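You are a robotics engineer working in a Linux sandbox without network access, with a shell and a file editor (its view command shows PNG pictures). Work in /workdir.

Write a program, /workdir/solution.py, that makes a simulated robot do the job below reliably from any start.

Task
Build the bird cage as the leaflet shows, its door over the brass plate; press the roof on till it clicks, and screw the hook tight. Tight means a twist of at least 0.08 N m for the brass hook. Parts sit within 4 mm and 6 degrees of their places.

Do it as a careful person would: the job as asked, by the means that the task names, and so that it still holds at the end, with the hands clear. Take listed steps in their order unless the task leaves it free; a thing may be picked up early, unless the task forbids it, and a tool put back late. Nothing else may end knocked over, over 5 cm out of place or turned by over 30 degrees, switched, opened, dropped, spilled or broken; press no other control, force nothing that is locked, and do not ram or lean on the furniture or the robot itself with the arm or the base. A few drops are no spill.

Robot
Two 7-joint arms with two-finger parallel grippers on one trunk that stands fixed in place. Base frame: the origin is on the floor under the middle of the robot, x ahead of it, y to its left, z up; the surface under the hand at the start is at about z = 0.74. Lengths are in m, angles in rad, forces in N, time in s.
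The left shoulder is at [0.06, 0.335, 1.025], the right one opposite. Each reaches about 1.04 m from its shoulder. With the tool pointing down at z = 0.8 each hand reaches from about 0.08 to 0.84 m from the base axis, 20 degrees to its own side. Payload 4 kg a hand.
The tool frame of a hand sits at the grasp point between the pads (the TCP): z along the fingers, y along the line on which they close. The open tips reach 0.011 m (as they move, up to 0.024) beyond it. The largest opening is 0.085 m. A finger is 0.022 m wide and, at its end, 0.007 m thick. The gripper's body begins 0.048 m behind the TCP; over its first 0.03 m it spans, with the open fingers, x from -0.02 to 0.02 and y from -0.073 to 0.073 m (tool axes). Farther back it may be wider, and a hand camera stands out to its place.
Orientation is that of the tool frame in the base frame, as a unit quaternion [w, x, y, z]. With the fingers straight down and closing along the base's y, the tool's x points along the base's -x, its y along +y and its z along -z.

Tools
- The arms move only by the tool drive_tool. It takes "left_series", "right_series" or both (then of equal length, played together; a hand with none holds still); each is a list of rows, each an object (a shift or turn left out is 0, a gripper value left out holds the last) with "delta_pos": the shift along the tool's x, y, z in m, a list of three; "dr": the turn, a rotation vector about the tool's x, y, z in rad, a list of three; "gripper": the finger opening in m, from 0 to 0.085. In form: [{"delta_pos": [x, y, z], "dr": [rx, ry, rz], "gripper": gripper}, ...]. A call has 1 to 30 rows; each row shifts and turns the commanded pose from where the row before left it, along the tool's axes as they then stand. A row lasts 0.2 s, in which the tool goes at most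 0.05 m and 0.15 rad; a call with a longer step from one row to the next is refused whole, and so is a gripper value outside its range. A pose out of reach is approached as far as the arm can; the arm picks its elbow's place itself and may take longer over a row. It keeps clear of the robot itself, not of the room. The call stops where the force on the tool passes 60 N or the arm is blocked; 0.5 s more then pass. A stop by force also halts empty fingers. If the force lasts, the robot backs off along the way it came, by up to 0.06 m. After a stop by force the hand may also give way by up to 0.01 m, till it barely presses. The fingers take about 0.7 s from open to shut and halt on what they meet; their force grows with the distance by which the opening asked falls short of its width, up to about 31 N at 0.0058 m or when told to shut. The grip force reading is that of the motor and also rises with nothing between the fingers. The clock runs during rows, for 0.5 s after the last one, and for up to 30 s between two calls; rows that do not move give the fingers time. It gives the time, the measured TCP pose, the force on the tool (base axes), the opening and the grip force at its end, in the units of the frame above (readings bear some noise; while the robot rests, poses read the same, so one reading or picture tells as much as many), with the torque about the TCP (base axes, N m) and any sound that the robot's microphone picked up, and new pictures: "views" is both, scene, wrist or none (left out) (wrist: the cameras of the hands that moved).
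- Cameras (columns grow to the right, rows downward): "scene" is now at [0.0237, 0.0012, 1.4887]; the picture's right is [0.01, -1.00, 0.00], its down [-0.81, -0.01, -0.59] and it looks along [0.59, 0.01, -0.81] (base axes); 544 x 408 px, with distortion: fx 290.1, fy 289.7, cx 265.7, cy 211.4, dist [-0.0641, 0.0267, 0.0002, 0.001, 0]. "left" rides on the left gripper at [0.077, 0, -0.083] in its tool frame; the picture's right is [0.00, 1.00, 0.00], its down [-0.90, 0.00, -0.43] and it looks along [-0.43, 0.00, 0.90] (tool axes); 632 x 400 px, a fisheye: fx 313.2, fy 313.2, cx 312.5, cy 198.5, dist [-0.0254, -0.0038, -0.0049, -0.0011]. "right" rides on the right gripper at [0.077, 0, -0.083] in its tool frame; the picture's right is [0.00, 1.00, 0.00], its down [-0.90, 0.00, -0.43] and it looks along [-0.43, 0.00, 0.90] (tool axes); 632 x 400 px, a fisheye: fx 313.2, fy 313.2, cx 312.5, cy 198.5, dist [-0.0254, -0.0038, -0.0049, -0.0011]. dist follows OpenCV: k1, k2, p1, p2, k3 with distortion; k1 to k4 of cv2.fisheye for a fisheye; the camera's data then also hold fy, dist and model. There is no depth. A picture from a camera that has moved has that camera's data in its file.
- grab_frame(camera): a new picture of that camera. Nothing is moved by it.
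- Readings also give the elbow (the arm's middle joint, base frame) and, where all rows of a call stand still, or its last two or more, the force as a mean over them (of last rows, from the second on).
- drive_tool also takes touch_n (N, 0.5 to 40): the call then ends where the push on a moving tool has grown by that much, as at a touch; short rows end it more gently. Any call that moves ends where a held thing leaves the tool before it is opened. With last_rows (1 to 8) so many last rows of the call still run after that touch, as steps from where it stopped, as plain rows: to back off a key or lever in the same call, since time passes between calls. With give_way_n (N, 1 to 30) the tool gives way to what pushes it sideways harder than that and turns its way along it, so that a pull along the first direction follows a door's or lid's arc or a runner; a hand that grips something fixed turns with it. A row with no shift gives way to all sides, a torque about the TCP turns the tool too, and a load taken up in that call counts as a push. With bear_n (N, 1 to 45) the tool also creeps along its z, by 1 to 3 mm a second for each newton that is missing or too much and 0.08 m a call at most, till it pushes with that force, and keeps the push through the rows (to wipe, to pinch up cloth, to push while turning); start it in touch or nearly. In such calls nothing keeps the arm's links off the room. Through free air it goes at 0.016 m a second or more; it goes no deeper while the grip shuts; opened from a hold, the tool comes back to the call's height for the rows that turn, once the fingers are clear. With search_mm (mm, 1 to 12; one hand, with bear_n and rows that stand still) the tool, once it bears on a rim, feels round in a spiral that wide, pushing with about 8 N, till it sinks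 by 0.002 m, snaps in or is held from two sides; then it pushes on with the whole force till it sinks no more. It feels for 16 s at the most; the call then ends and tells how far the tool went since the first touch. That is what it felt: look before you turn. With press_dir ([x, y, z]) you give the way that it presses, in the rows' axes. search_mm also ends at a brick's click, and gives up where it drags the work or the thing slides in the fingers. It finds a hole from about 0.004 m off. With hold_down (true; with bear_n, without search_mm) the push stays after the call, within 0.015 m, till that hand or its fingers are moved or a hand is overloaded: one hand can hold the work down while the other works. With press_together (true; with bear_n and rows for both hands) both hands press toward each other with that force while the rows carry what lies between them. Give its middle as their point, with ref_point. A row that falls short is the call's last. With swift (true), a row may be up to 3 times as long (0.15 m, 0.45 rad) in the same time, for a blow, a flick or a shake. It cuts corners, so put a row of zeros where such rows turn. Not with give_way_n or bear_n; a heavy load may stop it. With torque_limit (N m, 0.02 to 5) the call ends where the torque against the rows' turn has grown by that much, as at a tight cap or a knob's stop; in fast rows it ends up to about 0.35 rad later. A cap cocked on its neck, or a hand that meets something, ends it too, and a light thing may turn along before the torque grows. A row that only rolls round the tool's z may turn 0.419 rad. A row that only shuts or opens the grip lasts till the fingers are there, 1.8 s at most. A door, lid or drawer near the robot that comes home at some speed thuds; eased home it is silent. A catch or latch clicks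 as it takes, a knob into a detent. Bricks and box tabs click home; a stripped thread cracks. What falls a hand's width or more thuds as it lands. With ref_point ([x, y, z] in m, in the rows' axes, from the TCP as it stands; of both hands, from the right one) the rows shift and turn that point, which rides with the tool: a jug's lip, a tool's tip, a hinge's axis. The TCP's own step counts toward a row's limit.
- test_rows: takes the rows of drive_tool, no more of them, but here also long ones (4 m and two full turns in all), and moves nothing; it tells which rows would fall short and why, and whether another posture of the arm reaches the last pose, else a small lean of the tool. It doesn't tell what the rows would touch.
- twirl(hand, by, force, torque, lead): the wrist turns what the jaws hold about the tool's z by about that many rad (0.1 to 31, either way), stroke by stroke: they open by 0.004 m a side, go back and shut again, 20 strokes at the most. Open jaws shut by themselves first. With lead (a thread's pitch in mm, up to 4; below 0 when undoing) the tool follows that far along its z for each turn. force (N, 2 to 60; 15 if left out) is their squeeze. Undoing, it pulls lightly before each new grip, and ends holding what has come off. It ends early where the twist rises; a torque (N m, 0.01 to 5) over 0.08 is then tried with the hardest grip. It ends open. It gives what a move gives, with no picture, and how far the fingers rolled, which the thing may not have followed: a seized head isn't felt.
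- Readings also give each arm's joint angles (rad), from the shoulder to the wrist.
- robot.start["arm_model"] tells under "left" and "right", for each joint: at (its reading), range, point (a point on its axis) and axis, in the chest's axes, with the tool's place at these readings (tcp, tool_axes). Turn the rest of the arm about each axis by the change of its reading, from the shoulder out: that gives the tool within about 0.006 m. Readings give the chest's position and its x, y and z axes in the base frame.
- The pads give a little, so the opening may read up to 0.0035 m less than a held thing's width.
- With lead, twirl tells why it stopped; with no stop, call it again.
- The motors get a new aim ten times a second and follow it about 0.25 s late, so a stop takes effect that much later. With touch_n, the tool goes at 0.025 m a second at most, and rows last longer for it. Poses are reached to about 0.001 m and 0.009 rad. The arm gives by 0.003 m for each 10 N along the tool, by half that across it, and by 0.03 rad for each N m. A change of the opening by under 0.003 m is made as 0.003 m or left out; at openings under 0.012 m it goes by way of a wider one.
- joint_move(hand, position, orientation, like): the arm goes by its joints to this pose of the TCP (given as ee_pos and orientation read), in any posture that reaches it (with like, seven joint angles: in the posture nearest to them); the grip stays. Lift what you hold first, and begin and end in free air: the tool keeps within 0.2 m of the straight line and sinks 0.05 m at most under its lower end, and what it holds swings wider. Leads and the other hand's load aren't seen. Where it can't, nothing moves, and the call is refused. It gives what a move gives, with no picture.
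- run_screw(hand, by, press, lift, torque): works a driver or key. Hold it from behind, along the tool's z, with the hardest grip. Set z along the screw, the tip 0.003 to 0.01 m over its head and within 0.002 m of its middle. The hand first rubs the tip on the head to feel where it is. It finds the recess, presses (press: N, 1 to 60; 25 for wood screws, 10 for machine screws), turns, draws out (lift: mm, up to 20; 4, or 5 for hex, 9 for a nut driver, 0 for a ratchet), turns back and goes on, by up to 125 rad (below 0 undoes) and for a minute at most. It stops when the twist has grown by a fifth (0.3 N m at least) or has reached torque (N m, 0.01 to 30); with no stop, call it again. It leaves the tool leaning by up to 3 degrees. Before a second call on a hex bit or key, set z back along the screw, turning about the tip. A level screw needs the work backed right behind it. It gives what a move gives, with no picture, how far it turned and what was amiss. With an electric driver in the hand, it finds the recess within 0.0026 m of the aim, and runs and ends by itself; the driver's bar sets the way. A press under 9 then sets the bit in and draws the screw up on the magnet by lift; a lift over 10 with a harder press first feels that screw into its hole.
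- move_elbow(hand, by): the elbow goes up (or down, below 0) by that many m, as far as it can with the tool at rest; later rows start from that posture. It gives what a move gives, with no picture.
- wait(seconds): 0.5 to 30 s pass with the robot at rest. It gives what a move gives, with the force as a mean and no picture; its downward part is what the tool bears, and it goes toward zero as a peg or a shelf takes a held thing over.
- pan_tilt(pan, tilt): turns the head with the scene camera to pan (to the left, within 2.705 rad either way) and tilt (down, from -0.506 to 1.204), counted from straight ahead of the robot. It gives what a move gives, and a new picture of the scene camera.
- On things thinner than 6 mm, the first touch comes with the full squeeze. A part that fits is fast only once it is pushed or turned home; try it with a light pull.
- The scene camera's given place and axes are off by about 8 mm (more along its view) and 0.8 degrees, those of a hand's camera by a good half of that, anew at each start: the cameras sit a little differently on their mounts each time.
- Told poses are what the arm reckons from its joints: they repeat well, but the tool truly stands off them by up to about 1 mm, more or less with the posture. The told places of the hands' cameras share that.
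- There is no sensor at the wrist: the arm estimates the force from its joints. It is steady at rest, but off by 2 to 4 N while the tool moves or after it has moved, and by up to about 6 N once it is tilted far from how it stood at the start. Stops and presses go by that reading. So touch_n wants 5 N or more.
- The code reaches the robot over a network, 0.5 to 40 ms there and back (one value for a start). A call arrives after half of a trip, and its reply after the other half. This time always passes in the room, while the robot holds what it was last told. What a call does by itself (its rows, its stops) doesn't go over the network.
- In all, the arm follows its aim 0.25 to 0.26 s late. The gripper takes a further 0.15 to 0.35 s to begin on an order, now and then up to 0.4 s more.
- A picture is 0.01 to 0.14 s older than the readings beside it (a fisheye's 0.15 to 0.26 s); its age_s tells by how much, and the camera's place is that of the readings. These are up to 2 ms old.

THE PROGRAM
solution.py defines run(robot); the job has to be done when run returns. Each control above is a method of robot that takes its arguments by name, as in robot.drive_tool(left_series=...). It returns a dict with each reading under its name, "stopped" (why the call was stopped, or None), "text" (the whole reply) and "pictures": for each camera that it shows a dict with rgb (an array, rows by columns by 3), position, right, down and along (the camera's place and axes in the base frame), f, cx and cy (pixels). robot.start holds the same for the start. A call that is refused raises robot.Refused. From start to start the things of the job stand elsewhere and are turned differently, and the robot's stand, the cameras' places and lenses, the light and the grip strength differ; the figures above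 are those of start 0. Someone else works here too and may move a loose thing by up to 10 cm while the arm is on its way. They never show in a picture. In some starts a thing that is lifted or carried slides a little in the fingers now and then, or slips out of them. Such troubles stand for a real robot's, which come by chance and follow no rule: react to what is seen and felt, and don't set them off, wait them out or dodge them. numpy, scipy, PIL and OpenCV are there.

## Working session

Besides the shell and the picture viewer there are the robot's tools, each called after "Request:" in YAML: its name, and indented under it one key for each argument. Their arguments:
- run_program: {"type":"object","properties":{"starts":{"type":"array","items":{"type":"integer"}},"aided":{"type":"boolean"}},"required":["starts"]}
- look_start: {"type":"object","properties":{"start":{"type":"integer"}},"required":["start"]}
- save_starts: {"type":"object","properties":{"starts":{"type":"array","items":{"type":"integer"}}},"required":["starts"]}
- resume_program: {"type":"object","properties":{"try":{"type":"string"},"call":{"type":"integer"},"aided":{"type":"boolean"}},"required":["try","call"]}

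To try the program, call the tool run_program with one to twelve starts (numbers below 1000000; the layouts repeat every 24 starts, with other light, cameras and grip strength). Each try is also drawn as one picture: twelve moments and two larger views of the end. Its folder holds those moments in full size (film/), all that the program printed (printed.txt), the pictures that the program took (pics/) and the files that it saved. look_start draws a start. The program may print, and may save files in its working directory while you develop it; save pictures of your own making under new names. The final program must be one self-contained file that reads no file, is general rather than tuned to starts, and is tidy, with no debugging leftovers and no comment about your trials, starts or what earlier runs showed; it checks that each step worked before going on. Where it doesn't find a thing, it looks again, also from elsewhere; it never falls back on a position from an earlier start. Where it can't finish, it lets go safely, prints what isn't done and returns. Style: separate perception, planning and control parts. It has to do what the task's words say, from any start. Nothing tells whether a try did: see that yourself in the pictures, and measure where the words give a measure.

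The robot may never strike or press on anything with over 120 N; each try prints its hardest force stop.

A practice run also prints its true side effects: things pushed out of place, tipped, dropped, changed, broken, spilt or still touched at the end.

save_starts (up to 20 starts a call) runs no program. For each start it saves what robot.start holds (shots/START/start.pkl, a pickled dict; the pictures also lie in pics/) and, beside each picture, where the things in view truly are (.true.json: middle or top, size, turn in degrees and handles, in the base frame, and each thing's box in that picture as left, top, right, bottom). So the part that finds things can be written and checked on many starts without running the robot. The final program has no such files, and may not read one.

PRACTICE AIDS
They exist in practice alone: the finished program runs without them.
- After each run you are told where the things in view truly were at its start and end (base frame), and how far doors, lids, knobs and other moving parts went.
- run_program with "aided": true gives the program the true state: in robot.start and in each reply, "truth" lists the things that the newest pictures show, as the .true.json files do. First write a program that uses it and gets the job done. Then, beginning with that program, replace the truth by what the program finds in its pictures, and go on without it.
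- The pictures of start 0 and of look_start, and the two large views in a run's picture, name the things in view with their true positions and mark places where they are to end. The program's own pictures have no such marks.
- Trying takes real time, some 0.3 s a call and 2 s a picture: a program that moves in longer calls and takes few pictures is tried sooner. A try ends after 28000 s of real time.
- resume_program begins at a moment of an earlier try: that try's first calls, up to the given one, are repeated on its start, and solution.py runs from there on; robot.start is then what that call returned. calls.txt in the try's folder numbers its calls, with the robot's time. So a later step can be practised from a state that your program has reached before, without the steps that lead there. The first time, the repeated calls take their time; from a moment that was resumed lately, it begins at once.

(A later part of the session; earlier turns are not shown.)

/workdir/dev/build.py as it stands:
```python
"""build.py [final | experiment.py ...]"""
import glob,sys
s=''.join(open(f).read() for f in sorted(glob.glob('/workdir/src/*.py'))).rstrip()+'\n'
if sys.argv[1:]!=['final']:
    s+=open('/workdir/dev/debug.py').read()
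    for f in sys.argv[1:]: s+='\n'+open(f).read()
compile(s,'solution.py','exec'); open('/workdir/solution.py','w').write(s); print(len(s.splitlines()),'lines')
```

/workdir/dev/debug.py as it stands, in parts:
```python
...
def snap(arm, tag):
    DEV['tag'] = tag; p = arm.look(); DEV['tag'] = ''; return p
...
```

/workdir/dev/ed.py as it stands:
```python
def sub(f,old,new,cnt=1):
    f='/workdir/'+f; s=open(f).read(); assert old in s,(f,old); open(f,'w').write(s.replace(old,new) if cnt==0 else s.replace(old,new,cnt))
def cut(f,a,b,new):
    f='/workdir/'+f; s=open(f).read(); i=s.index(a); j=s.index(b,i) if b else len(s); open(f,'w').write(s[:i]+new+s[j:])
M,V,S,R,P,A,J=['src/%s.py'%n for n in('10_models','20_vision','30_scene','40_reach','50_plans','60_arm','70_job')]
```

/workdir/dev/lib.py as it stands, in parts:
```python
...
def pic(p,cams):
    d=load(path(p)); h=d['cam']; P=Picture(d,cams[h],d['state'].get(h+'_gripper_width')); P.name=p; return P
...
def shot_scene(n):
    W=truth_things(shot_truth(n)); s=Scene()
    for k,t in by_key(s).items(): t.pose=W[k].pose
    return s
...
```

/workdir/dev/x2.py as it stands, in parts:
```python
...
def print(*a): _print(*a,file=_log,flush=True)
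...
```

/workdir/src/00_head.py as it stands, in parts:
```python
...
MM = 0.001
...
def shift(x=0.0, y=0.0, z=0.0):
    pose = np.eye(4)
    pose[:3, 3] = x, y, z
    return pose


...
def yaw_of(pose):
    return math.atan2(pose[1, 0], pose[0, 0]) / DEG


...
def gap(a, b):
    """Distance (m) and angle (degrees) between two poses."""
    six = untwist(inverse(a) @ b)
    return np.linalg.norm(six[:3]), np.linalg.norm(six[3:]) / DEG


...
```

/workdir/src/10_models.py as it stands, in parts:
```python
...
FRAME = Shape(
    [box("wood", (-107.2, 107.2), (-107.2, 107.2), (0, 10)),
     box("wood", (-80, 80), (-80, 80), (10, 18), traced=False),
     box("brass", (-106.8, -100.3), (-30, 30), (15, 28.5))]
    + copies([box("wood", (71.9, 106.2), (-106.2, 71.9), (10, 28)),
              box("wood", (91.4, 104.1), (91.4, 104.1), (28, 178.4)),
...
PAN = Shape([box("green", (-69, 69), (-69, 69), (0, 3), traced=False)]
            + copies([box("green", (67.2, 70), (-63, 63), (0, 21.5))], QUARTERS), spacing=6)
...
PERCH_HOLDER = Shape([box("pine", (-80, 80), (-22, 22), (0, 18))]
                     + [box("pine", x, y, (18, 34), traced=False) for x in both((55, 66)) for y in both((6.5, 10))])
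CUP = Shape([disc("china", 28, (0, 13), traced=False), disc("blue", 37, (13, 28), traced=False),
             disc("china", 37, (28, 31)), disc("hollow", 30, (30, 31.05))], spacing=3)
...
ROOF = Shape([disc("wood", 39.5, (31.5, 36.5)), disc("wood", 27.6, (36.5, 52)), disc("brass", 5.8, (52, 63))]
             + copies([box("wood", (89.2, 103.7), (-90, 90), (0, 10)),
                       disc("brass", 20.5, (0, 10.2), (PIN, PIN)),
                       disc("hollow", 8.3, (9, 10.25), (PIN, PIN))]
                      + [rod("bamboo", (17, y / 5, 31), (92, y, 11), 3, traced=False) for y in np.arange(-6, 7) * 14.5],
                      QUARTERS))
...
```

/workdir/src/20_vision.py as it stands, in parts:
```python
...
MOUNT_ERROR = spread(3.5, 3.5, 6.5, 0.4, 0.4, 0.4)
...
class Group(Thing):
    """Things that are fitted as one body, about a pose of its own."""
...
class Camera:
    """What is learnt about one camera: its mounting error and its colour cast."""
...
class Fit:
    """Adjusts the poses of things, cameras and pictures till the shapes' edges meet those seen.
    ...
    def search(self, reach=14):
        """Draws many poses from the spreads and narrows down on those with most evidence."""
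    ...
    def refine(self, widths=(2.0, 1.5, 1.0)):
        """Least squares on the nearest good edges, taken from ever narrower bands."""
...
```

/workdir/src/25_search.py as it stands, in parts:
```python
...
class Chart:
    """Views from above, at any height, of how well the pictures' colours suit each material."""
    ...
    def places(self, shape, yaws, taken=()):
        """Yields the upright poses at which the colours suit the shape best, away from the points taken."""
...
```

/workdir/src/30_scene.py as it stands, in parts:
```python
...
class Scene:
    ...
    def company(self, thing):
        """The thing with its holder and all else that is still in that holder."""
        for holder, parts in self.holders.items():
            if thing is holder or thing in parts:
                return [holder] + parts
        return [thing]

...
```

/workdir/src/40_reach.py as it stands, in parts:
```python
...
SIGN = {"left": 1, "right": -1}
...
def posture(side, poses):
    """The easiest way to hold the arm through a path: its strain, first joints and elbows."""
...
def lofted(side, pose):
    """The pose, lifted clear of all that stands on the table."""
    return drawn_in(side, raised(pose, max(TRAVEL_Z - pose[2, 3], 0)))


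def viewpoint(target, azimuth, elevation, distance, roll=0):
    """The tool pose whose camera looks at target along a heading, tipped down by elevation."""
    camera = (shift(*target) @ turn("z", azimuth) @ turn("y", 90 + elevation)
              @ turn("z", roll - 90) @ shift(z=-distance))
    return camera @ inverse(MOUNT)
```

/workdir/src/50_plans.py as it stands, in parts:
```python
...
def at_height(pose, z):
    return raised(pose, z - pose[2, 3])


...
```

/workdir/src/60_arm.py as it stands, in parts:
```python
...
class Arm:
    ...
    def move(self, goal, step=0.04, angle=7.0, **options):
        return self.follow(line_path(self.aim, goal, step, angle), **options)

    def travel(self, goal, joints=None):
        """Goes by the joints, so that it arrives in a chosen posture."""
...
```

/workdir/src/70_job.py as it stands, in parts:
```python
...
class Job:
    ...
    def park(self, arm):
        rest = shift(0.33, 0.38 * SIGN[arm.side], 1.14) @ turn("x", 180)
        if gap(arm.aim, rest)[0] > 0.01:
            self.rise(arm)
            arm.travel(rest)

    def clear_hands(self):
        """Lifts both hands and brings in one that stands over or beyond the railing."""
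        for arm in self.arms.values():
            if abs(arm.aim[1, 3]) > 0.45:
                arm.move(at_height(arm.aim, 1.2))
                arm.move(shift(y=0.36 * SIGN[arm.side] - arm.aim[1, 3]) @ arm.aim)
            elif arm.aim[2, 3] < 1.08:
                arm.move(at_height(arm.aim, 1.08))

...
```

View /workdir/pics/v.png

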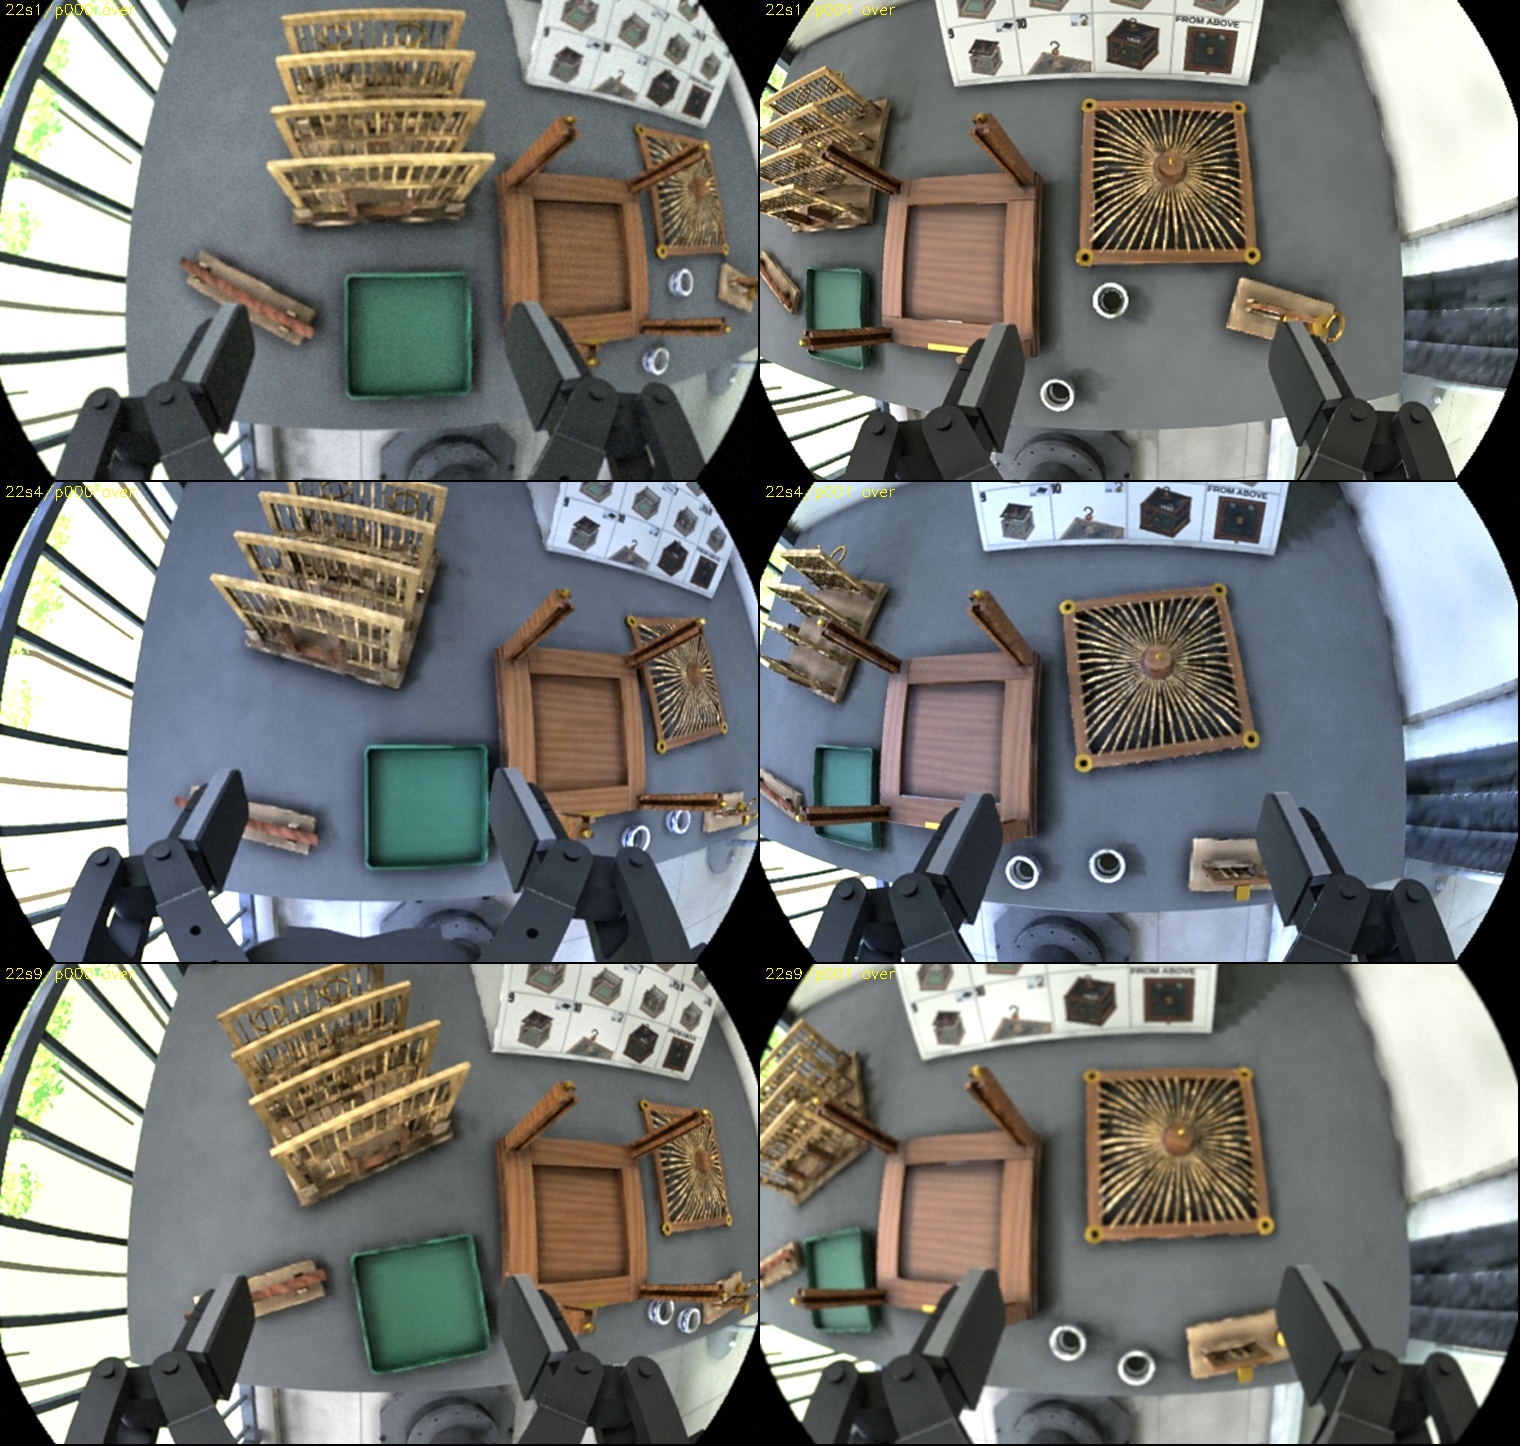

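```bash
cd /workdir && cat > dev/s1.py <<'EOF'
exec(open('/workdir/dev/lib.py').read())
import time
for st in map(int,sys.argv[1:]):
    cams={h:Camera(h) for h in('left','right')}
    P=[pic(f'22s{st}/p00{k}',cams) for k in (0,1)]
    t=time.time()
    for p in P: Fit([p],[],[],{p.camera:MOUNT_ERROR},True).search(40).search(24).search(10).refine()
    t1=time.time(); ch=Chart(P); t2=time.time()
    T=shot_scene(st); out=[]
    for th,yaws in((T.frame,range(-135,-45,4)),(T.pan,range(-135,-45,5)),(T.roof,range(-135,-45,4)),(T.rack,range(-180,0,4)),(T.perch_holder,range(-180,0,5)),(T.door_holder,range(-180,180,6)),(T.cups[0],[0])):
        g=Group(T.company(th),th.pose); res=[]
        for pose in itertools.islice(ch.places(g.shape,list(yaws)),3):
            ref=min([th]+(T.cups if th.shape is CUP else []),key=lambda q:gap(q.pose,pose)[0])
            sym={FRAME:90,PAN:90,ROOF:90,PERCH_HOLDER:180,CUP:1}.get(th.shape,360)
            res.append('%.0f/%.0f'%(gap(ref.pose,pose)[0]/MM,(yaw_of(pose)-yaw_of(ref.pose)+sym/2)%sym-sym/2))
        out.append(th.name.split()[-2 if 'holder' in th.name else -1]+' '+' '.join(res))
    print(st,' | '.join(out),'t %.1f %.1f %.1f'%(t1-t,t2-t1,time.time()-t2))
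EOF
python3 dev/s1.py 0 1 2 3 4 6 7 8 9 10 11
```

```text
0 frame 4/-1 23/7 19/-5 | pan 3/-1 17/-1 21/-1 | roof 1/-1 508/-17 488/-17 | rack 5/0 23/-4 3/-88 | perch 10/6 30/6 12/6 | door 3/0 4/-180 20/0 | cup 4/0 32/0 31/0 t 0.2 0.4 1.8
1 frame 1/-1 19/-5 21/7 | pan 0/0 20/0 20/0 | roof 4/-1 526/3 273/3 | rack 11/-8 11/8 31/-16 | perch 2/0 20/0 23/0 | door 21/0 4/6 225/12 | cup 3/0 32/0 17/0 t 0.1 0.3 1.5
2 frame 1/-1 14/-21 19/-5 | pan 1/3 20/3 21/-2 | roof 3/-1 478/-1 17/-5 | rack 13/-9 8/-1 3/-89 | perch 19/1 5/-9 646/-24 | door 228/97 717/97 238/127 | cup 2/0 32/0 22/0 t 0.2 0.4 1.6
3 frame 1/-1 21/-1 19/-1 | pan 1/0 21/0 3/20 | roof 3/-2 506/14 19/-2 | rack 4/-1 25/-17 22/-93 | perch 17/-1 6/9 740/-31 | door 7/-5 13/25 26/1 | cup 14/0 50/0 31/0 t 0.2 0.3 1.6
4 frame 6/-1 15/-5 31/15 | pan 1/0 21/0 3/20 | roof 1/-1 548/-25 22/-1 | rack 8/4 27/-4 8/-16 | perch 16/1 651/16 4/1 | door 6/4 20/34 664/-176 | cup 346/0 317/0 86/0 t 0.2 0.3 1.7
6 frame 1/-1 21/-1 19/3 | pan 3/0 22/0 14/20 | roof 0/-2 506/-14 526/-10 | rack 4/1 20/-7 9/-19 | perch 6/-2 26/-2 15/3 | door 213/2 215/110 215/134 | cup 0/0 31/0 28/0 t 0.2 0.3 1.6
7 frame 1/-1 21/-1 19/-5 | pan 1/2 21/2 20/-3 | roof 3/-1 507/-17 527/-21 | rack 15/-10 6/2 35/-6 | perch 12/-1 8/-1 32/-1 | door 2/0 2/-180 22/0 | cup 1/0 1/0 28/0 t 0.2 0.3 1.7
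8 frame 4/-1 21/-1 25/-33 | pan 1/0 22/0 21/-5 | roof 3/-1 504/-9 22/-1 | rack 5/2 23/-6 3/-18 | perch 17/-2 3/3 39/-2 | door 600/72 625/168 609/102 | cup 36/0 34/0 53/0 t 0.2 0.3 1.6
9 frame 1/-1 21/-1 19/-1 | pan 2/0 22/0 22/-5 | roof 1/1 569/25 20/1 | rack 3/-1 26/-93 3/-93 | perch 14/5 6/-5 651/-20 | door 2/-1 20/-1 10/23 | cup 399/0 3/0 416/0 t 0.2 0.3 1.6
10 frame 1/-1 21/-1 19/3 | pan 0/-3 20/-3 13/17 | roof 1/1 555/5 535/9 | rack 7/-9 27/-17 3/-97 | perch 13/1 9/1 35/1 | door 208/30 756/144 221/30 | cup 33/0 57/0 36/0 t 0.2 0.3 1.1
11 frame 4/-1 21/7 19/3 | pan 3/-1 21/-1 4/19 | roof 2/-3 544/-15 564/-11 | rack 5/3 23/-5 3/-21 | perch 693/17 18/7 225/7 | door 186/9 182/117 183/105 | cup 29/0 33/0 49/0 t 0.1 0.3 1.9
```

```bash
cd /workdir && python3 - <<'EOF'
exec(open('dev/ed.py').read())
sub(J,"""                arm.move(at_height(arm.aim, 1.2))
""","""                arm.move(at_height(shift(x=0.25 - arm.aim[0, 3]) @ arm.aim, 1.2))
""")
exec(open('dev/lib.py').read())
for side in SIGN:
  for tgt,el,d in (((0.52,0.28),85,0.40),((0.72,0.25),72,0.44),((0.5,0.3),90,0.40),((0.70,0.25),78,0.44)):
    v=viewpoint((tgt[0],SIGN[side]*tgt[1],0.76),0,el,d,0); p=posture(side,v); print(side,tgt,v[:3,3],p.strain,p.joints)
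EOF
cat > dev/e10.py <<'EOF'
def run(robot):
    job = Job(robot)
    job.clear_hands()
    for arm in job.arms.values(): job.park(arm)
    for arm in job.arms.values():
        sign = SIGN[arm.side]
        for x, y, el, d in ((0.52, 0.28, 85, 0.40), (0.70, 0.25, 78, 0.44)):
            arm.travel(viewpoint((x, sign * y, 0.76), 0, el, d, 0)); snap(arm, 'over')
        job.park(arm)
    if robot.start['left_ee_pos'][1] > .7 and robot.start['head pan, tilt'][0] == 0.098:
      middle = np.array([.615, -.02, .82])
      for arm in job.arms.values():
        sign = SIGN[arm.side]
        for azimuth, elevation, roll in ((-10, 55, 180), (-75, 55, 135), (-35, 65, 0)):
            arm.travel(lofted(arm.side, viewpoint(middle, sign * azimuth, elevation, 0.36, sign * roll))); snap(arm, 'cal')
        job.park(arm)
EOF
python3 dev/build.py dev/e10.py
```

```text
left (0.52, 0.28) [0.46 0.28 1.05] 0.008981453516730464 [ 0.22 -0.09  0.    2.08  0.19  0.63 -0.35]
left (0.72, 0.25) [0.59 0.25 1.06] 0.062299898616041474 [ 1.04  0.17  0.89  1.96  0.02  0.32 -0.23]
left (0.5, 0.3) [0.47 0.3  1.05] 0.001577776966705026 [ 0.13 -0.04 -0.    1.98  0.08  0.76 -0.17]
left (0.7, 0.25) [0.6  0.25 1.08] 0.01839477948116495 [ 0.24  0.16 -0.    1.79  0.27  0.57 -0.42]
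right (0.52, 0.28) [ 0.46 -0.28  1.05] 0.008981453516730482 [ 0.22 -0.09  0.    2.08  0.19  0.63 -0.35]
right (0.72, 0.25) [ 0.59 -0.25  1.06] 0.06229989861604148 [ 1.04  0.17  0.89  1.96  0.02  0.32 -0.23]
right (0.5, 0.3) [ 0.47 -0.3   1.05] 0.0015777769667050321 [ 0.13 -0.04 -0.    1.98  0.08  0.76 -0.17]
right (0.7, 0.25) [ 0.6  -0.25  1.08] 0.01839477948116499 [ 0.24  0.16 -0.    1.79  0.27  0.57 -0.42]
1638 lines
```

Request:
run_program:
  starts: [0,1,2,3,4,5,6,7,8,9,10,11]
  aided: true

```text
start 0: the program ran to its end; ended at 36 s after 16 calls; force stops 0; side effects: none; picture: runs/023_start0/film.png
truly, at the start (base frame, m): side grille middle [0.72, 0.22, 0.832], turned -92.0 degrees; side grille middle [0.775, 0.218, 0.832], turned -92.0 degrees; back grille middle [0.844, 0.216, 0.832], turned -92.0 degrees; front grille middle [0.659, 0.222, 0.832], turned -92.0 degrees; sliding door middle [0.466, -0.299, 0.794], turned -90.0 degrees; floor pan middle [0.557, 0.195, 0.751], turned -89.0 degrees; wooden perch middle [0.511, 0.378, 0.772], turned -86.0 degrees; seed cup middle [0.48, -0.171, 0.755], turned -105.0 degrees; seed cup middle [0.55, -0.269, 0.755], turned -101.0 degrees; cage roof middle [0.728, -0.295, 0.771], turned -78.0 degrees; brass hook middle [0.476, -0.369, 0.79], turned 0.0 degrees; door holder middle [0.475, -0.324, 0.761], turned -90.0 degrees; perch holder middle [0.511, 0.378, 0.757], turned -86.0 degrees; cage frame middle [0.615, -0.02, 0.834], turned -90.0 degrees
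truly, at the end (base frame, m): side grille middle [0.72, 0.22, 0.832], turned -92.0 degrees; side grille middle [0.775, 0.218, 0.832], turned -92.0 degrees; back grille middle [0.844, 0.216, 0.832], turned -92.0 degrees; front grille middle [0.659, 0.222, 0.832], turned -92.0 degrees; sliding door middle [0.466, -0.299, 0.794], turned -90.0 degrees; floor pan middle [0.557, 0.195, 0.751], turned -89.0 degrees; wooden perch middle [0.511, 0.378, 0.772], turned -86.0 degrees; seed cup middle [0.48, -0.171, 0.755], turned -105.0 degrees; seed cup middle [0.55, -0.269, 0.755], turned -101.0 degrees; cage roof middle [0.728, -0.295, 0.771], turned -78.0 degrees; brass hook middle [0.476, -0.369, 0.79], turned 0.0 degrees; door holder middle [0.475, -0.324, 0.761], turned -90.0 degrees; perch holder middle [0.511, 0.378, 0.757], turned -86.0 degrees

start 1: the program ran to its end; ended at 38 s after 18 calls; force stops 0; side effects: none; picture: runs/023_start1/film.png
truly, at the start (base frame, m): side grille middle [0.735, 0.238, 0.832], turned -88.0 degrees; side grille middle [0.79, 0.24, 0.832], turned -88.0 degrees; back grille middle [0.858, 0.242, 0.832], turned -88.0 degrees; front grille middle [0.673, 0.235, 0.832], turned -88.0 degrees; sliding door middle [0.547, -0.389, 0.794], turned -108.0 degrees; floor pan middle [0.532, 0.204, 0.751], turned -90.0 degrees; wooden perch middle [0.574, 0.389, 0.772], turned -115.0 degrees; seed cup middle [0.467, -0.152, 0.755], turned -68.0 degrees; seed cup middle [0.573, -0.213, 0.755], turned -71.0 degrees; cage roof middle [0.72, -0.28, 0.771], turned -90.0 degrees; brass hook middle [0.534, -0.458, 0.79], turned -18.0 degrees; perch holder middle [0.574, 0.389, 0.757], turned -115.0 degrees; cage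 frame middle [0.615, -0.02, 0.834], turned -90.0 degrees; grille holder middle [0.763, 0.239, 0.765], turned -88.0 degrees; door holder middle [0.548, -0.415, 0.761], turned -108.0 degrees
truly, at the end (base frame, m): side grille middle [0.735, 0.238, 0.832], turned -88.0 degrees; side grille middle [0.79, 0.24, 0.832], turned -88.0 degrees; back grille middle [0.858, 0.242, 0.832], turned -88.0 degrees; front grille middle [0.673, 0.235, 0.832], turned -88.0 degrees; sliding door middle [0.547, -0.389, 0.794], turned -108.0 degrees; floor pan middle [0.532, 0.204, 0.751], turned -90.0 degrees; wooden perch middle [0.574, 0.389, 0.772], turned -115.0 degrees; seed cup middle [0.467, -0.152, 0.755], turned -68.0 degrees; seed cup middle [0.573, -0.213, 0.755], turned -71.0 degrees; cage roof middle [0.72, -0.28, 0.771], turned -90.0 degrees; brass hook middle [0.534, -0.458, 0.79], turned -18.0 degrees; door holder middle [0.548, -0.415, 0.761], turned -108.0 degrees

start 2: the program ran to its end; ended at 42 s after 19 calls; force stops 0; side effects: none; picture: runs/023_start2/film.png
truly, at the start (base frame, m): side grille middle [0.713, 0.21, 0.832], turned -91.0 degrees; side grille middle [0.768, 0.209, 0.832], turned -91.0 degrees; back grille middle [0.837, 0.207, 0.832], turned -91.0 degrees; front grille middle [0.652, 0.211, 0.832], turned -91.0 degrees; sliding door middle [0.503, -0.381, 0.794], turned -85.0 degrees; floor pan middle [0.533, 0.192, 0.751], turned -93.0 degrees; wooden perch middle [0.539, 0.378, 0.772], turned -66.0 degrees; seed cup middle [0.542, -0.197, 0.755], turned -92.0 degrees; seed cup middle [0.461, -0.15, 0.755], turned -70.0 degrees; cage roof middle [0.701, -0.264, 0.771], turned -90.0 degrees; brass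 hook middle [0.518, -0.45, 0.79], turned 5.0 degrees; cage frame middle [0.615, -0.02, 0.834], turned -90.0 degrees; door holder middle [0.514, -0.405, 0.761], turned -85.0 degrees
truly, at the end (base frame, m): side grille middle [0.713, 0.21, 0.832], turned -91.0 degrees; side grille middle [0.768, 0.209, 0.832], turned -91.0 degrees; back grille middle [0.837, 0.207, 0.832], turned -91.0 degrees; front grille middle [0.652, 0.211, 0.832], turned -91.0 degrees; sliding door middle [0.503, -0.381, 0.794], turned -85.0 degrees; floor pan middle [0.533, 0.192, 0.751], turned -93.0 degrees; wooden perch middle [0.539, 0.378, 0.772], turned -66.0 degrees; seed cup middle [0.542, -0.197, 0.755], turned -92.0 degrees; seed cup middle [0.461, -0.15, 0.755], turned -70.0 degrees; cage roof middle [0.701, -0.264, 0.771], turned -90.0 degrees; brass hook middle [0.518, -0.45, 0.79], turned 5.0 degrees; door holder middle [0.514, -0.405, 0.761], turned -85.0 degrees; perch holder middle [0.539, 0.378, 0.757], turned -66.0 degrees

start 3: the program ran to its end; ended at 37 s after 17 calls; force stops 0; side effects: none; picture: runs/023_start3/film.png
truly, at the start (base frame, m): side grille middle [0.752, 0.228, 0.832], turned -83.0 degrees; side grille middle [0.806, 0.235, 0.832], turned -83.0 degrees; back grille middle [0.874, 0.243, 0.832], turned -83.0 degrees; front grille middle [0.69, 0.221, 0.832], turned -83.0 degrees; sliding door middle [0.49, -0.328, 0.794], turned -97.0 degrees; floor pan middle [0.545, 0.191, 0.751], turned -80.0 degrees; wooden perch middle [0.506, 0.38, 0.772], turned -74.0 degrees; seed cup middle [0.538, -0.191, 0.755], turned -88.0 degrees; seed cup middle [0.466, -0.14, 0.755], turned -93.0 degrees; cage roof middle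 [0.722, -0.27, 0.771], turned -97.0 degrees; brass hook middle [0.491, -0.399, 0.79], turned -7.0 degrees; door holder middle [0.496, -0.354, 0.761], turned -97.0 degrees; cage frame middle [0.615, -0.02, 0.834], turned -90.0 degrees; perch holder middle [0.506, 0.38, 0.757], turned -74.0 degrees
truly, at the end (base frame, m): side grille middle [0.752, 0.228, 0.832], turned -83.0 degrees; side grille middle [0.806, 0.235, 0.832], turned -83.0 degrees; back grille middle [0.874, 0.243, 0.832], turned -83.0 degrees; front grille middle [0.69, 0.221, 0.832], turned -83.0 degrees; sliding door middle [0.49, -0.328, 0.794], turned -97.0 degrees; floor pan middle [0.545, 0.191, 0.751], turned -80.0 degrees; wooden perch middle [0.506, 0.38, 0.772], turned -74.0 degrees; seed cup middle [0.538, -0.191, 0.755], turned -88.0 degrees; seed cup middle [0.466, -0.14, 0.755], turned -93.0 degrees; cage roof middle [0.722, -0.27, 0.771], turned -97.0 degrees; brass hook middle [0.491, -0.399, 0.79], turned -7.0 degrees; door holder middle [0.496, -0.354, 0.761], turned -97.0 degrees; perch holder middle [0.506, 0.38, 0.757], turned -74.0 degrees

start 4: the program ran to its end; ended at 44 s after 19 calls; force stops 0; side effects: none; picture: runs/023_start4/film.png
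truly, at the start (base frame, m): side grille middle [0.767, 0.283, 0.832], turned -108.0 degrees; side grille middle [0.819, 0.266, 0.832], turned -108.0 degrees; back grille middle [0.884, 0.246, 0.832], turned -108.0 degrees; front grille middle [0.708, 0.302, 0.832], turned -108.0 degrees; sliding door middle [0.465, -0.344, 0.794], turned -94.0 degrees; floor pan middle [0.532, 0.179, 0.751], turned -90.0 degrees; wooden perch middle [0.514, 0.388, 0.772], turned -101.0 degrees; seed cup middle [0.468, -0.116, 0.755], turned -91.0 degrees; seed cup middle [0.481, -0.211, 0.755], turned -68.0 degrees; cage roof middle [0.703, -0.267, 0.771], turned -82.0 degrees; brass hook middle [0.47, -0.414, 0.79], turned -4.0 degrees; cage frame middle [0.615, -0.02, 0.834], turned -90.0 degrees; door holder middle [0.473, -0.369, 0.761], turned -94.0 degrees; perch holder middle [0.514, 0.388, 0.757], turned -101.0 degrees
truly, at the end (base frame, m): side grille middle [0.767, 0.283, 0.832], turned -108.0 degrees; side grille middle [0.819, 0.266, 0.832], turned -108.0 degrees; back grille middle [0.884, 0.246, 0.832], turned -108.0 degrees; front grille middle [0.708, 0.302, 0.832], turned -108.0 degrees; sliding door middle [0.465, -0.344, 0.794], turned -94.0 degrees; floor pan middle [0.532, 0.179, 0.751], turned -90.0 degrees; wooden perch middle [0.514, 0.388, 0.772], turned -101.0 degrees; seed cup middle [0.468, -0.116, 0.755], turned -91.0 degrees; seed cup middle [0.481, -0.211, 0.755], turned -68.0 degrees; cage roof middle [0.703, -0.267, 0.771], turned -82.0 degrees; brass hook middle [0.47, -0.414, 0.79], turned -4.0 degrees; door holder middle [0.473, -0.369, 0.761], turned -94.0 degrees; perch holder middle [0.514, 0.388, 0.757], turned -101.0 degrees

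start 5: the program ran to its end; ended at 125 s after 38 calls; force stops 0; side effects: none; picture: runs/023_start5/film.png
truly, at the start (base frame, m): side grille middle [0.751, 0.284, 0.832], turned -79.0 degrees; side grille middle [0.805, 0.294, 0.832], turned -79.0 degrees; back grille middle [0.872, 0.307, 0.832], turned -79.0 degrees; front grille middle [0.69, 0.272, 0.832], turned -79.0 degrees; sliding door middle [0.513, -0.331, 0.794], turned -93.0 degrees; floor pan middle [0.517, 0.188, 0.751], turned -84.0 degrees; wooden perch middle [0.5, 0.38, 0.772], turned -115.0 degrees; seed cup middle [0.53, -0.178, 0.755], turned -87.0 degrees; seed cup middle [0.497, -0.255, 0.755], turned -94.0 degrees; cage roof middle [0.706, -0.275, 0.771], turned -96.0 degrees; brass hook middle [0.519, -0.401, 0.79], turned -3.0 degrees; door holder middle [0.521, -0.356, 0.761], turned -93.0 degrees; cage frame middle [0.615, -0.02, 0.834], turned -90.0 degrees; perch holder middle [0.5, 0.38, 0.757], turned -115.0 degrees
truly, at the end (base frame, m): side grille middle [0.751, 0.284, 0.832], turned -79.0 degrees; side grille middle [0.805, 0.294, 0.832], turned -79.0 degrees; back grille middle [0.872, 0.307, 0.832], turned -79.0 degrees; front grille middle [0.69, 0.272, 0.832], turned -79.0 degrees; sliding door middle [0.513, -0.331, 0.794], turned -93.0 degrees; floor pan middle [0.517, 0.188, 0.751], turned -84.0 degrees; wooden perch middle [0.5, 0.38, 0.772], turned -115.0 degrees; seed cup middle [0.53, -0.178, 0.755], turned -87.0 degrees; seed cup middle [0.497, -0.255, 0.755], turned -94.0 degrees; cage roof middle [0.706, -0.275, 0.771], turned -96.0 degrees; brass hook middle [0.519, -0.401, 0.79], turned -3.0 degrees; perch holder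 middle [0.5, 0.38, 0.757], turned -115.0 degrees; door holder middle [0.521, -0.356, 0.761], turned -93.0 degrees

start 6: the program ran to its end; ended at 42 s after 19 calls; force stops 0; side effects: none; picture: runs/023_start6/film.png
truly, at the start (base frame, m): side grille middle [0.733, 0.233, 0.832], turned -101.0 degrees; side grille middle [0.787, 0.222, 0.832], turned -101.0 degrees; back grille middle [0.854, 0.209, 0.832], turned -101.0 degrees; front grille middle [0.673, 0.245, 0.832], turned -101.0 degrees; sliding door middle [0.535, -0.385, 0.794], turned -92.0 degrees; floor pan middle [0.55, 0.19, 0.751], turned -90.0 degrees; wooden perch middle [0.539, 0.373, 0.772], turned -108.0 degrees; seed cup middle [0.46, -0.158, 0.755], turned -93.0 degrees; seed cup middle [0.552, -0.244, 0.755], turned -124.0 degrees; cage roof middle [0.72, -0.292, 0.771], turned -89.0 degrees; brass hook middle [0.541, -0.456, 0.79], turned -2.0 degrees; door holder middle [0.543, -0.411, 0.761], turned -92.0 degrees; cage frame middle [0.615, -0.02, 0.834], turned -90.0 degrees
truly, at the end (base frame, m): side grille middle [0.733, 0.233, 0.832], turned -101.0 degrees; side grille middle [0.787, 0.222, 0.832], turned -101.0 degrees; back grille middle [0.854, 0.209, 0.832], turned -101.0 degrees; front grille middle [0.673, 0.245, 0.832], turned -101.0 degrees; sliding door middle [0.535, -0.385, 0.794], turned -92.0 degrees; floor pan middle [0.55, 0.19, 0.751], turned -90.0 degrees; wooden perch middle [0.539, 0.373, 0.772], turned -108.0 degrees; seed cup middle [0.46, -0.158, 0.755], turned -93.0 degrees; seed cup middle [0.552, -0.244, 0.755], turned -124.0 degrees; cage roof middle [0.72, -0.292, 0.771], turned -89.0 degrees; brass hook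 middle [0.541, -0.456, 0.79], turned -2.0 degrees; perch holder middle [0.539, 0.373, 0.757], turned -108.0 degrees; door holder middle [0.543, -0.411, 0.761], turned -92.0 degrees

start 7: the program ran to its end; ended at 44 s after 18 calls; force stops 0; side effects: none; picture: runs/023_start7/film.png
truly, at the start (base frame, m): side grille middle [0.723, 0.251, 0.832], turned -98.0 degrees; side grille middle [0.777, 0.243, 0.832], turned -98.0 degrees; back grille middle [0.845, 0.234, 0.832], turned -98.0 degrees; front grille middle [0.662, 0.259, 0.832], turned -98.0 degrees; sliding door middle [0.462, -0.252, 0.794], turned -96.0 degrees; floor pan middle [0.536, 0.187, 0.751], turned -92.0 degrees; wooden perch middle [0.539, 0.392, 0.772], turned -89.0 degrees; seed cup middle [0.571, -0.176, 0.755], turned -92.0 degrees; seed cup middle [0.577, -0.281, 0.755], turned -85.0 degrees; cage roof middle [0.73, -0.27, 0.771], turned -86.0 degrees; brass hook middle [0.464, -0.322, 0.79], turned -6.0 degrees; door holder middle [0.468, -0.278, 0.761], turned -96.0 degrees; cage frame middle [0.615, -0.02, 0.834], turned -90.0 degrees; perch holder middle [0.539, 0.392, 0.757], turned -89.0 degrees
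truly, at the end (base frame, m): side grille middle [0.723, 0.251, 0.832], turned -98.0 degrees; side grille middle [0.777, 0.243, 0.832], turned -98.0 degrees; back grille middle [0.845, 0.234, 0.832], turned -98.0 degrees; front grille middle [0.662, 0.259, 0.832], turned -98.0 degrees; sliding door middle [0.462, -0.252, 0.794], turned -96.0 degrees; floor pan middle [0.536, 0.187, 0.751], turned -92.0 degrees; wooden perch middle [0.539, 0.392, 0.772], turned -89.0 degrees; seed cup middle [0.571, -0.176, 0.755], turned -92.0 degrees; seed cup middle [0.577, -0.281, 0.755], turned -85.0 degrees; cage roof middle [0.73, -0.27, 0.771], turned -86.0 degrees; brass hook middle [0.464, -0.322, 0.79], turned -6.0 degrees; door holder middle [0.468, -0.278, 0.761], turned -96.0 degrees; perch holder middle [0.539, 0.392, 0.757], turned -89.0 degrees

start 8: the program ran to its end; ended at 42 s after 19 calls; force stops 0; side effects: none; picture: runs/023_start8/film.png
truly, at the start (base frame, m): side grille middle [0.725, 0.255, 0.832], turned -98.0 degrees; side grille middle [0.779, 0.247, 0.832], turned -98.0 degrees; back grille middle [0.847, 0.237, 0.832], turned -98.0 degrees; front grille middle [0.664, 0.263, 0.832], turned -98.0 degrees; sliding door middle [0.519, -0.37, 0.794], turned -90.0 degrees; floor pan middle [0.529, 0.183, 0.751], turned -85.0 degrees; wooden perch middle [0.551, 0.375, 0.772], turned -63.0 degrees; seed cup middle [0.553, -0.17, 0.755], turned -87.0 degrees; seed cup middle [0.477, -0.247, 0.755], turned -125.0 degrees; cage roof middle [0.71, -0.262, 0.771], turned -94.0 degrees; brass hook middle [0.529, -0.44, 0.79], turned 0.0 degrees; door holder middle [0.529, -0.395, 0.761], turned -90.0 degrees; cage frame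 middle [0.615, -0.02, 0.834], turned -90.0 degrees
truly, at the end (base frame, m): side grille middle [0.725, 0.255, 0.832], turned -98.0 degrees; side grille middle [0.779, 0.247, 0.832], turned -98.0 degrees; back grille middle [0.847, 0.237, 0.832], turned -98.0 degrees; front grille middle [0.664, 0.263, 0.832], turned -98.0 degrees; sliding door middle [0.519, -0.37, 0.794], turned -90.0 degrees; floor pan middle [0.529, 0.183, 0.751], turned -85.0 degrees; wooden perch middle [0.551, 0.375, 0.772], turned -63.0 degrees; seed cup middle [0.553, -0.17, 0.755], turned -87.0 degrees; seed cup middle [0.477, -0.247, 0.755], turned -125.0 degrees; cage roof middle [0.71, -0.262, 0.771], turned -94.0 degrees; brass hook middle [0.529, -0.44, 0.79], turned 0.0 degrees; door holder middle [0.529, -0.395, 0.761], turned -90.0 degrees; perch holder middle [0.551, 0.375, 0.757], turned -63.0 degrees

start 9: the program ran to its end; ended at 42 s after 19 calls; force stops 0; side effects: none; picture: runs/023_start9/film.png
truly, at the start (base frame, m): side grille middle [0.746, 0.266, 0.832], turned -63.0 degrees; side grille middle [0.796, 0.29, 0.832], turned -63.0 degrees; back grille middle [0.857, 0.321, 0.832], turned -63.0 degrees; front grille middle [0.691, 0.238, 0.832], turned -63.0 degrees; sliding door middle [0.466, -0.34, 0.794], turned -83.0 degrees; floor pan middle [0.526, 0.187, 0.751], turned -80.0 degrees; wooden perch middle [0.531, 0.378, 0.772], turned -70.0 degrees; seed cup middle [0.486, -0.167, 0.755], turned -68.0 degrees; seed cup middle [0.459, -0.24, 0.755], turned -93.0 degrees; cage roof middle [0.705, -0.288, 0.771], turned -88.0 degrees; brass hook middle [0.484, -0.408, 0.79], turned 7.0 degrees; door holder middle [0.478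, -0.364, 0.761], turned -83.0 degrees; cage frame middle [0.615, -0.02, 0.834], turned -90.0 degrees
truly, at the end (base frame, m): side grille middle [0.746, 0.266, 0.832], turned -63.0 degrees; side grille middle [0.796, 0.29, 0.832], turned -63.0 degrees; back grille middle [0.857, 0.321, 0.832], turned -63.0 degrees; front grille middle [0.691, 0.238, 0.832], turned -63.0 degrees; sliding door middle [0.466, -0.34, 0.794], turned -83.0 degrees; floor pan middle [0.526, 0.187, 0.751], turned -80.0 degrees; wooden perch middle [0.531, 0.378, 0.772], turned -70.0 degrees; seed cup middle [0.486, -0.167, 0.755], turned -68.0 degrees; seed cup middle [0.459, -0.24, 0.755], turned -93.0 degrees; cage roof middle [0.705, -0.288, 0.771], turned -88.0 degrees; brass hook middle [0.484, -0.408, 0.79], turned 7.0 degrees; door holder middle [0.478, -0.364, 0.761], turned -83.0 degrees; perch holder middle [0.531, 0.378, 0.757], turned -70.0 degrees

start 10: the program ran to its end; ended at 43 s after 19 calls; force stops 0; side effects: none; picture: runs/023_start10/film.png
truly, at the start (base frame, m): side grille middle [0.724, 0.259, 0.832], turned -83.0 degrees; side grille middle [0.778, 0.265, 0.832], turned -83.0 degrees; back grille middle [0.846, 0.273, 0.832], turned -83.0 degrees; front grille middle [0.662, 0.252, 0.832], turned -83.0 degrees; sliding door middle [0.509, -0.363, 0.794], turned -126.0 degrees; floor pan middle [0.532, 0.18, 0.751], turned -87.0 degrees; wooden perch middle [0.503, 0.368, 0.772], turned -66.0 degrees; seed cup middle [0.512, -0.167, 0.755], turned -108.0 degrees; seed cup middle [0.517, -0.278, 0.755], turned -63.0 degrees; cage roof middle [0.693, -0.291, 0.771], turned -92.0 degrees; brass hook middle [0.476,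 -0.425, 0.79], turned -36.0 degrees; door holder middle [0.502, -0.388, 0.761], turned -126.0 degrees; cage frame middle [0.615, -0.02, 0.834], turned -90.0 degrees
truly, at the end (base frame, m): side grille middle [0.724, 0.259, 0.832], turned -83.0 degrees; side grille middle [0.778, 0.265, 0.832], turned -83.0 degrees; back grille middle [0.846, 0.273, 0.832], turned -83.0 degrees; front grille middle [0.662, 0.252, 0.832], turned -83.0 degrees; sliding door middle [0.509, -0.363, 0.794], turned -126.0 degrees; floor pan middle [0.532, 0.18, 0.751], turned -87.0 degrees; wooden perch middle [0.503, 0.368, 0.772], turned -66.0 degrees; seed cup middle [0.512, -0.167, 0.755], turned -108.0 degrees; seed cup middle [0.517, -0.278, 0.755], turned -63.0 degrees; cage roof middle [0.693, -0.291, 0.771], turned -92.0 degrees; brass hook middle [0.476, -0.425, 0.79], turned -36.0 degrees; door holder middle [0.502, -0.388, 0.761], turned -126.0 degrees; perch holder middle [0.503, 0.368, 0.757], turned -66.0 degrees

start 11: the program ran to its end; ended at 39 s after 18 calls; force stops 0; side effects: none; picture: runs/023_start11/film.png
truly, at the start (base frame, m): side grille middle [0.732, 0.247, 0.832], turned -99.0 degrees; side grille middle [0.787, 0.239, 0.832], turned -99.0 degrees; back grille middle [0.854, 0.229, 0.832], turned -99.0 degrees; front grille middle [0.671, 0.257, 0.832], turned -99.0 degrees; sliding door middle [0.515, -0.345, 0.794], turned -99.0 degrees; floor pan middle [0.551, 0.183, 0.751], turned -84.0 degrees; wooden perch middle [0.485, 0.384, 0.772], turned -107.0 degrees; seed cup middle [0.463, -0.163, 0.755], turned -66.0 degrees; seed cup middle [0.564, -0.167, 0.755], turned -91.0 degrees; cage roof middle [0.716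, -0.314, 0.771], turned -88.0 degrees; brass hook middle [0.513, -0.416, 0.79], turned -9.0 degrees; perch holder middle [0.485, 0.384, 0.757], turned -107.0 degrees; door holder middle [0.52, -0.371, 0.761], turned -99.0 degrees; cage frame middle [0.615, -0.02, 0.834], turned -90.0 degrees; grille holder middle [0.76, 0.243, 0.765], turned -99.0 degrees
truly, at the end (base frame, m): side grille middle [0.732, 0.247, 0.832], turned -99.0 degrees; side grille middle [0.787, 0.239, 0.832], turned -99.0 degrees; back grille middle [0.854, 0.229, 0.832], turned -99.0 degrees; front grille middle [0.671, 0.257, 0.832], turned -99.0 degrees; sliding door middle [0.515, -0.345, 0.794], turned -99.0 degrees; floor pan middle [0.551, 0.183, 0.751], turned -84.0 degrees; wooden perch middle [0.485, 0.384, 0.772], turned -107.0 degrees; seed cup middle [0.463, -0.163, 0.755], turned -66.0 degrees; seed cup middle [0.564, -0.167, 0.755], turned -91.0 degrees; cage roof middle [0.716, -0.314, 0.771], turned -88.0 degrees; brass hook middle [0.513, -0.416, 0.79], turned -9.0 degrees; perch holder middle [0.485, 0.384, 0.757], turned -107.0 degrees; door holder middle [0.52, -0.371, 0.761], turned -99.0 degrees
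```

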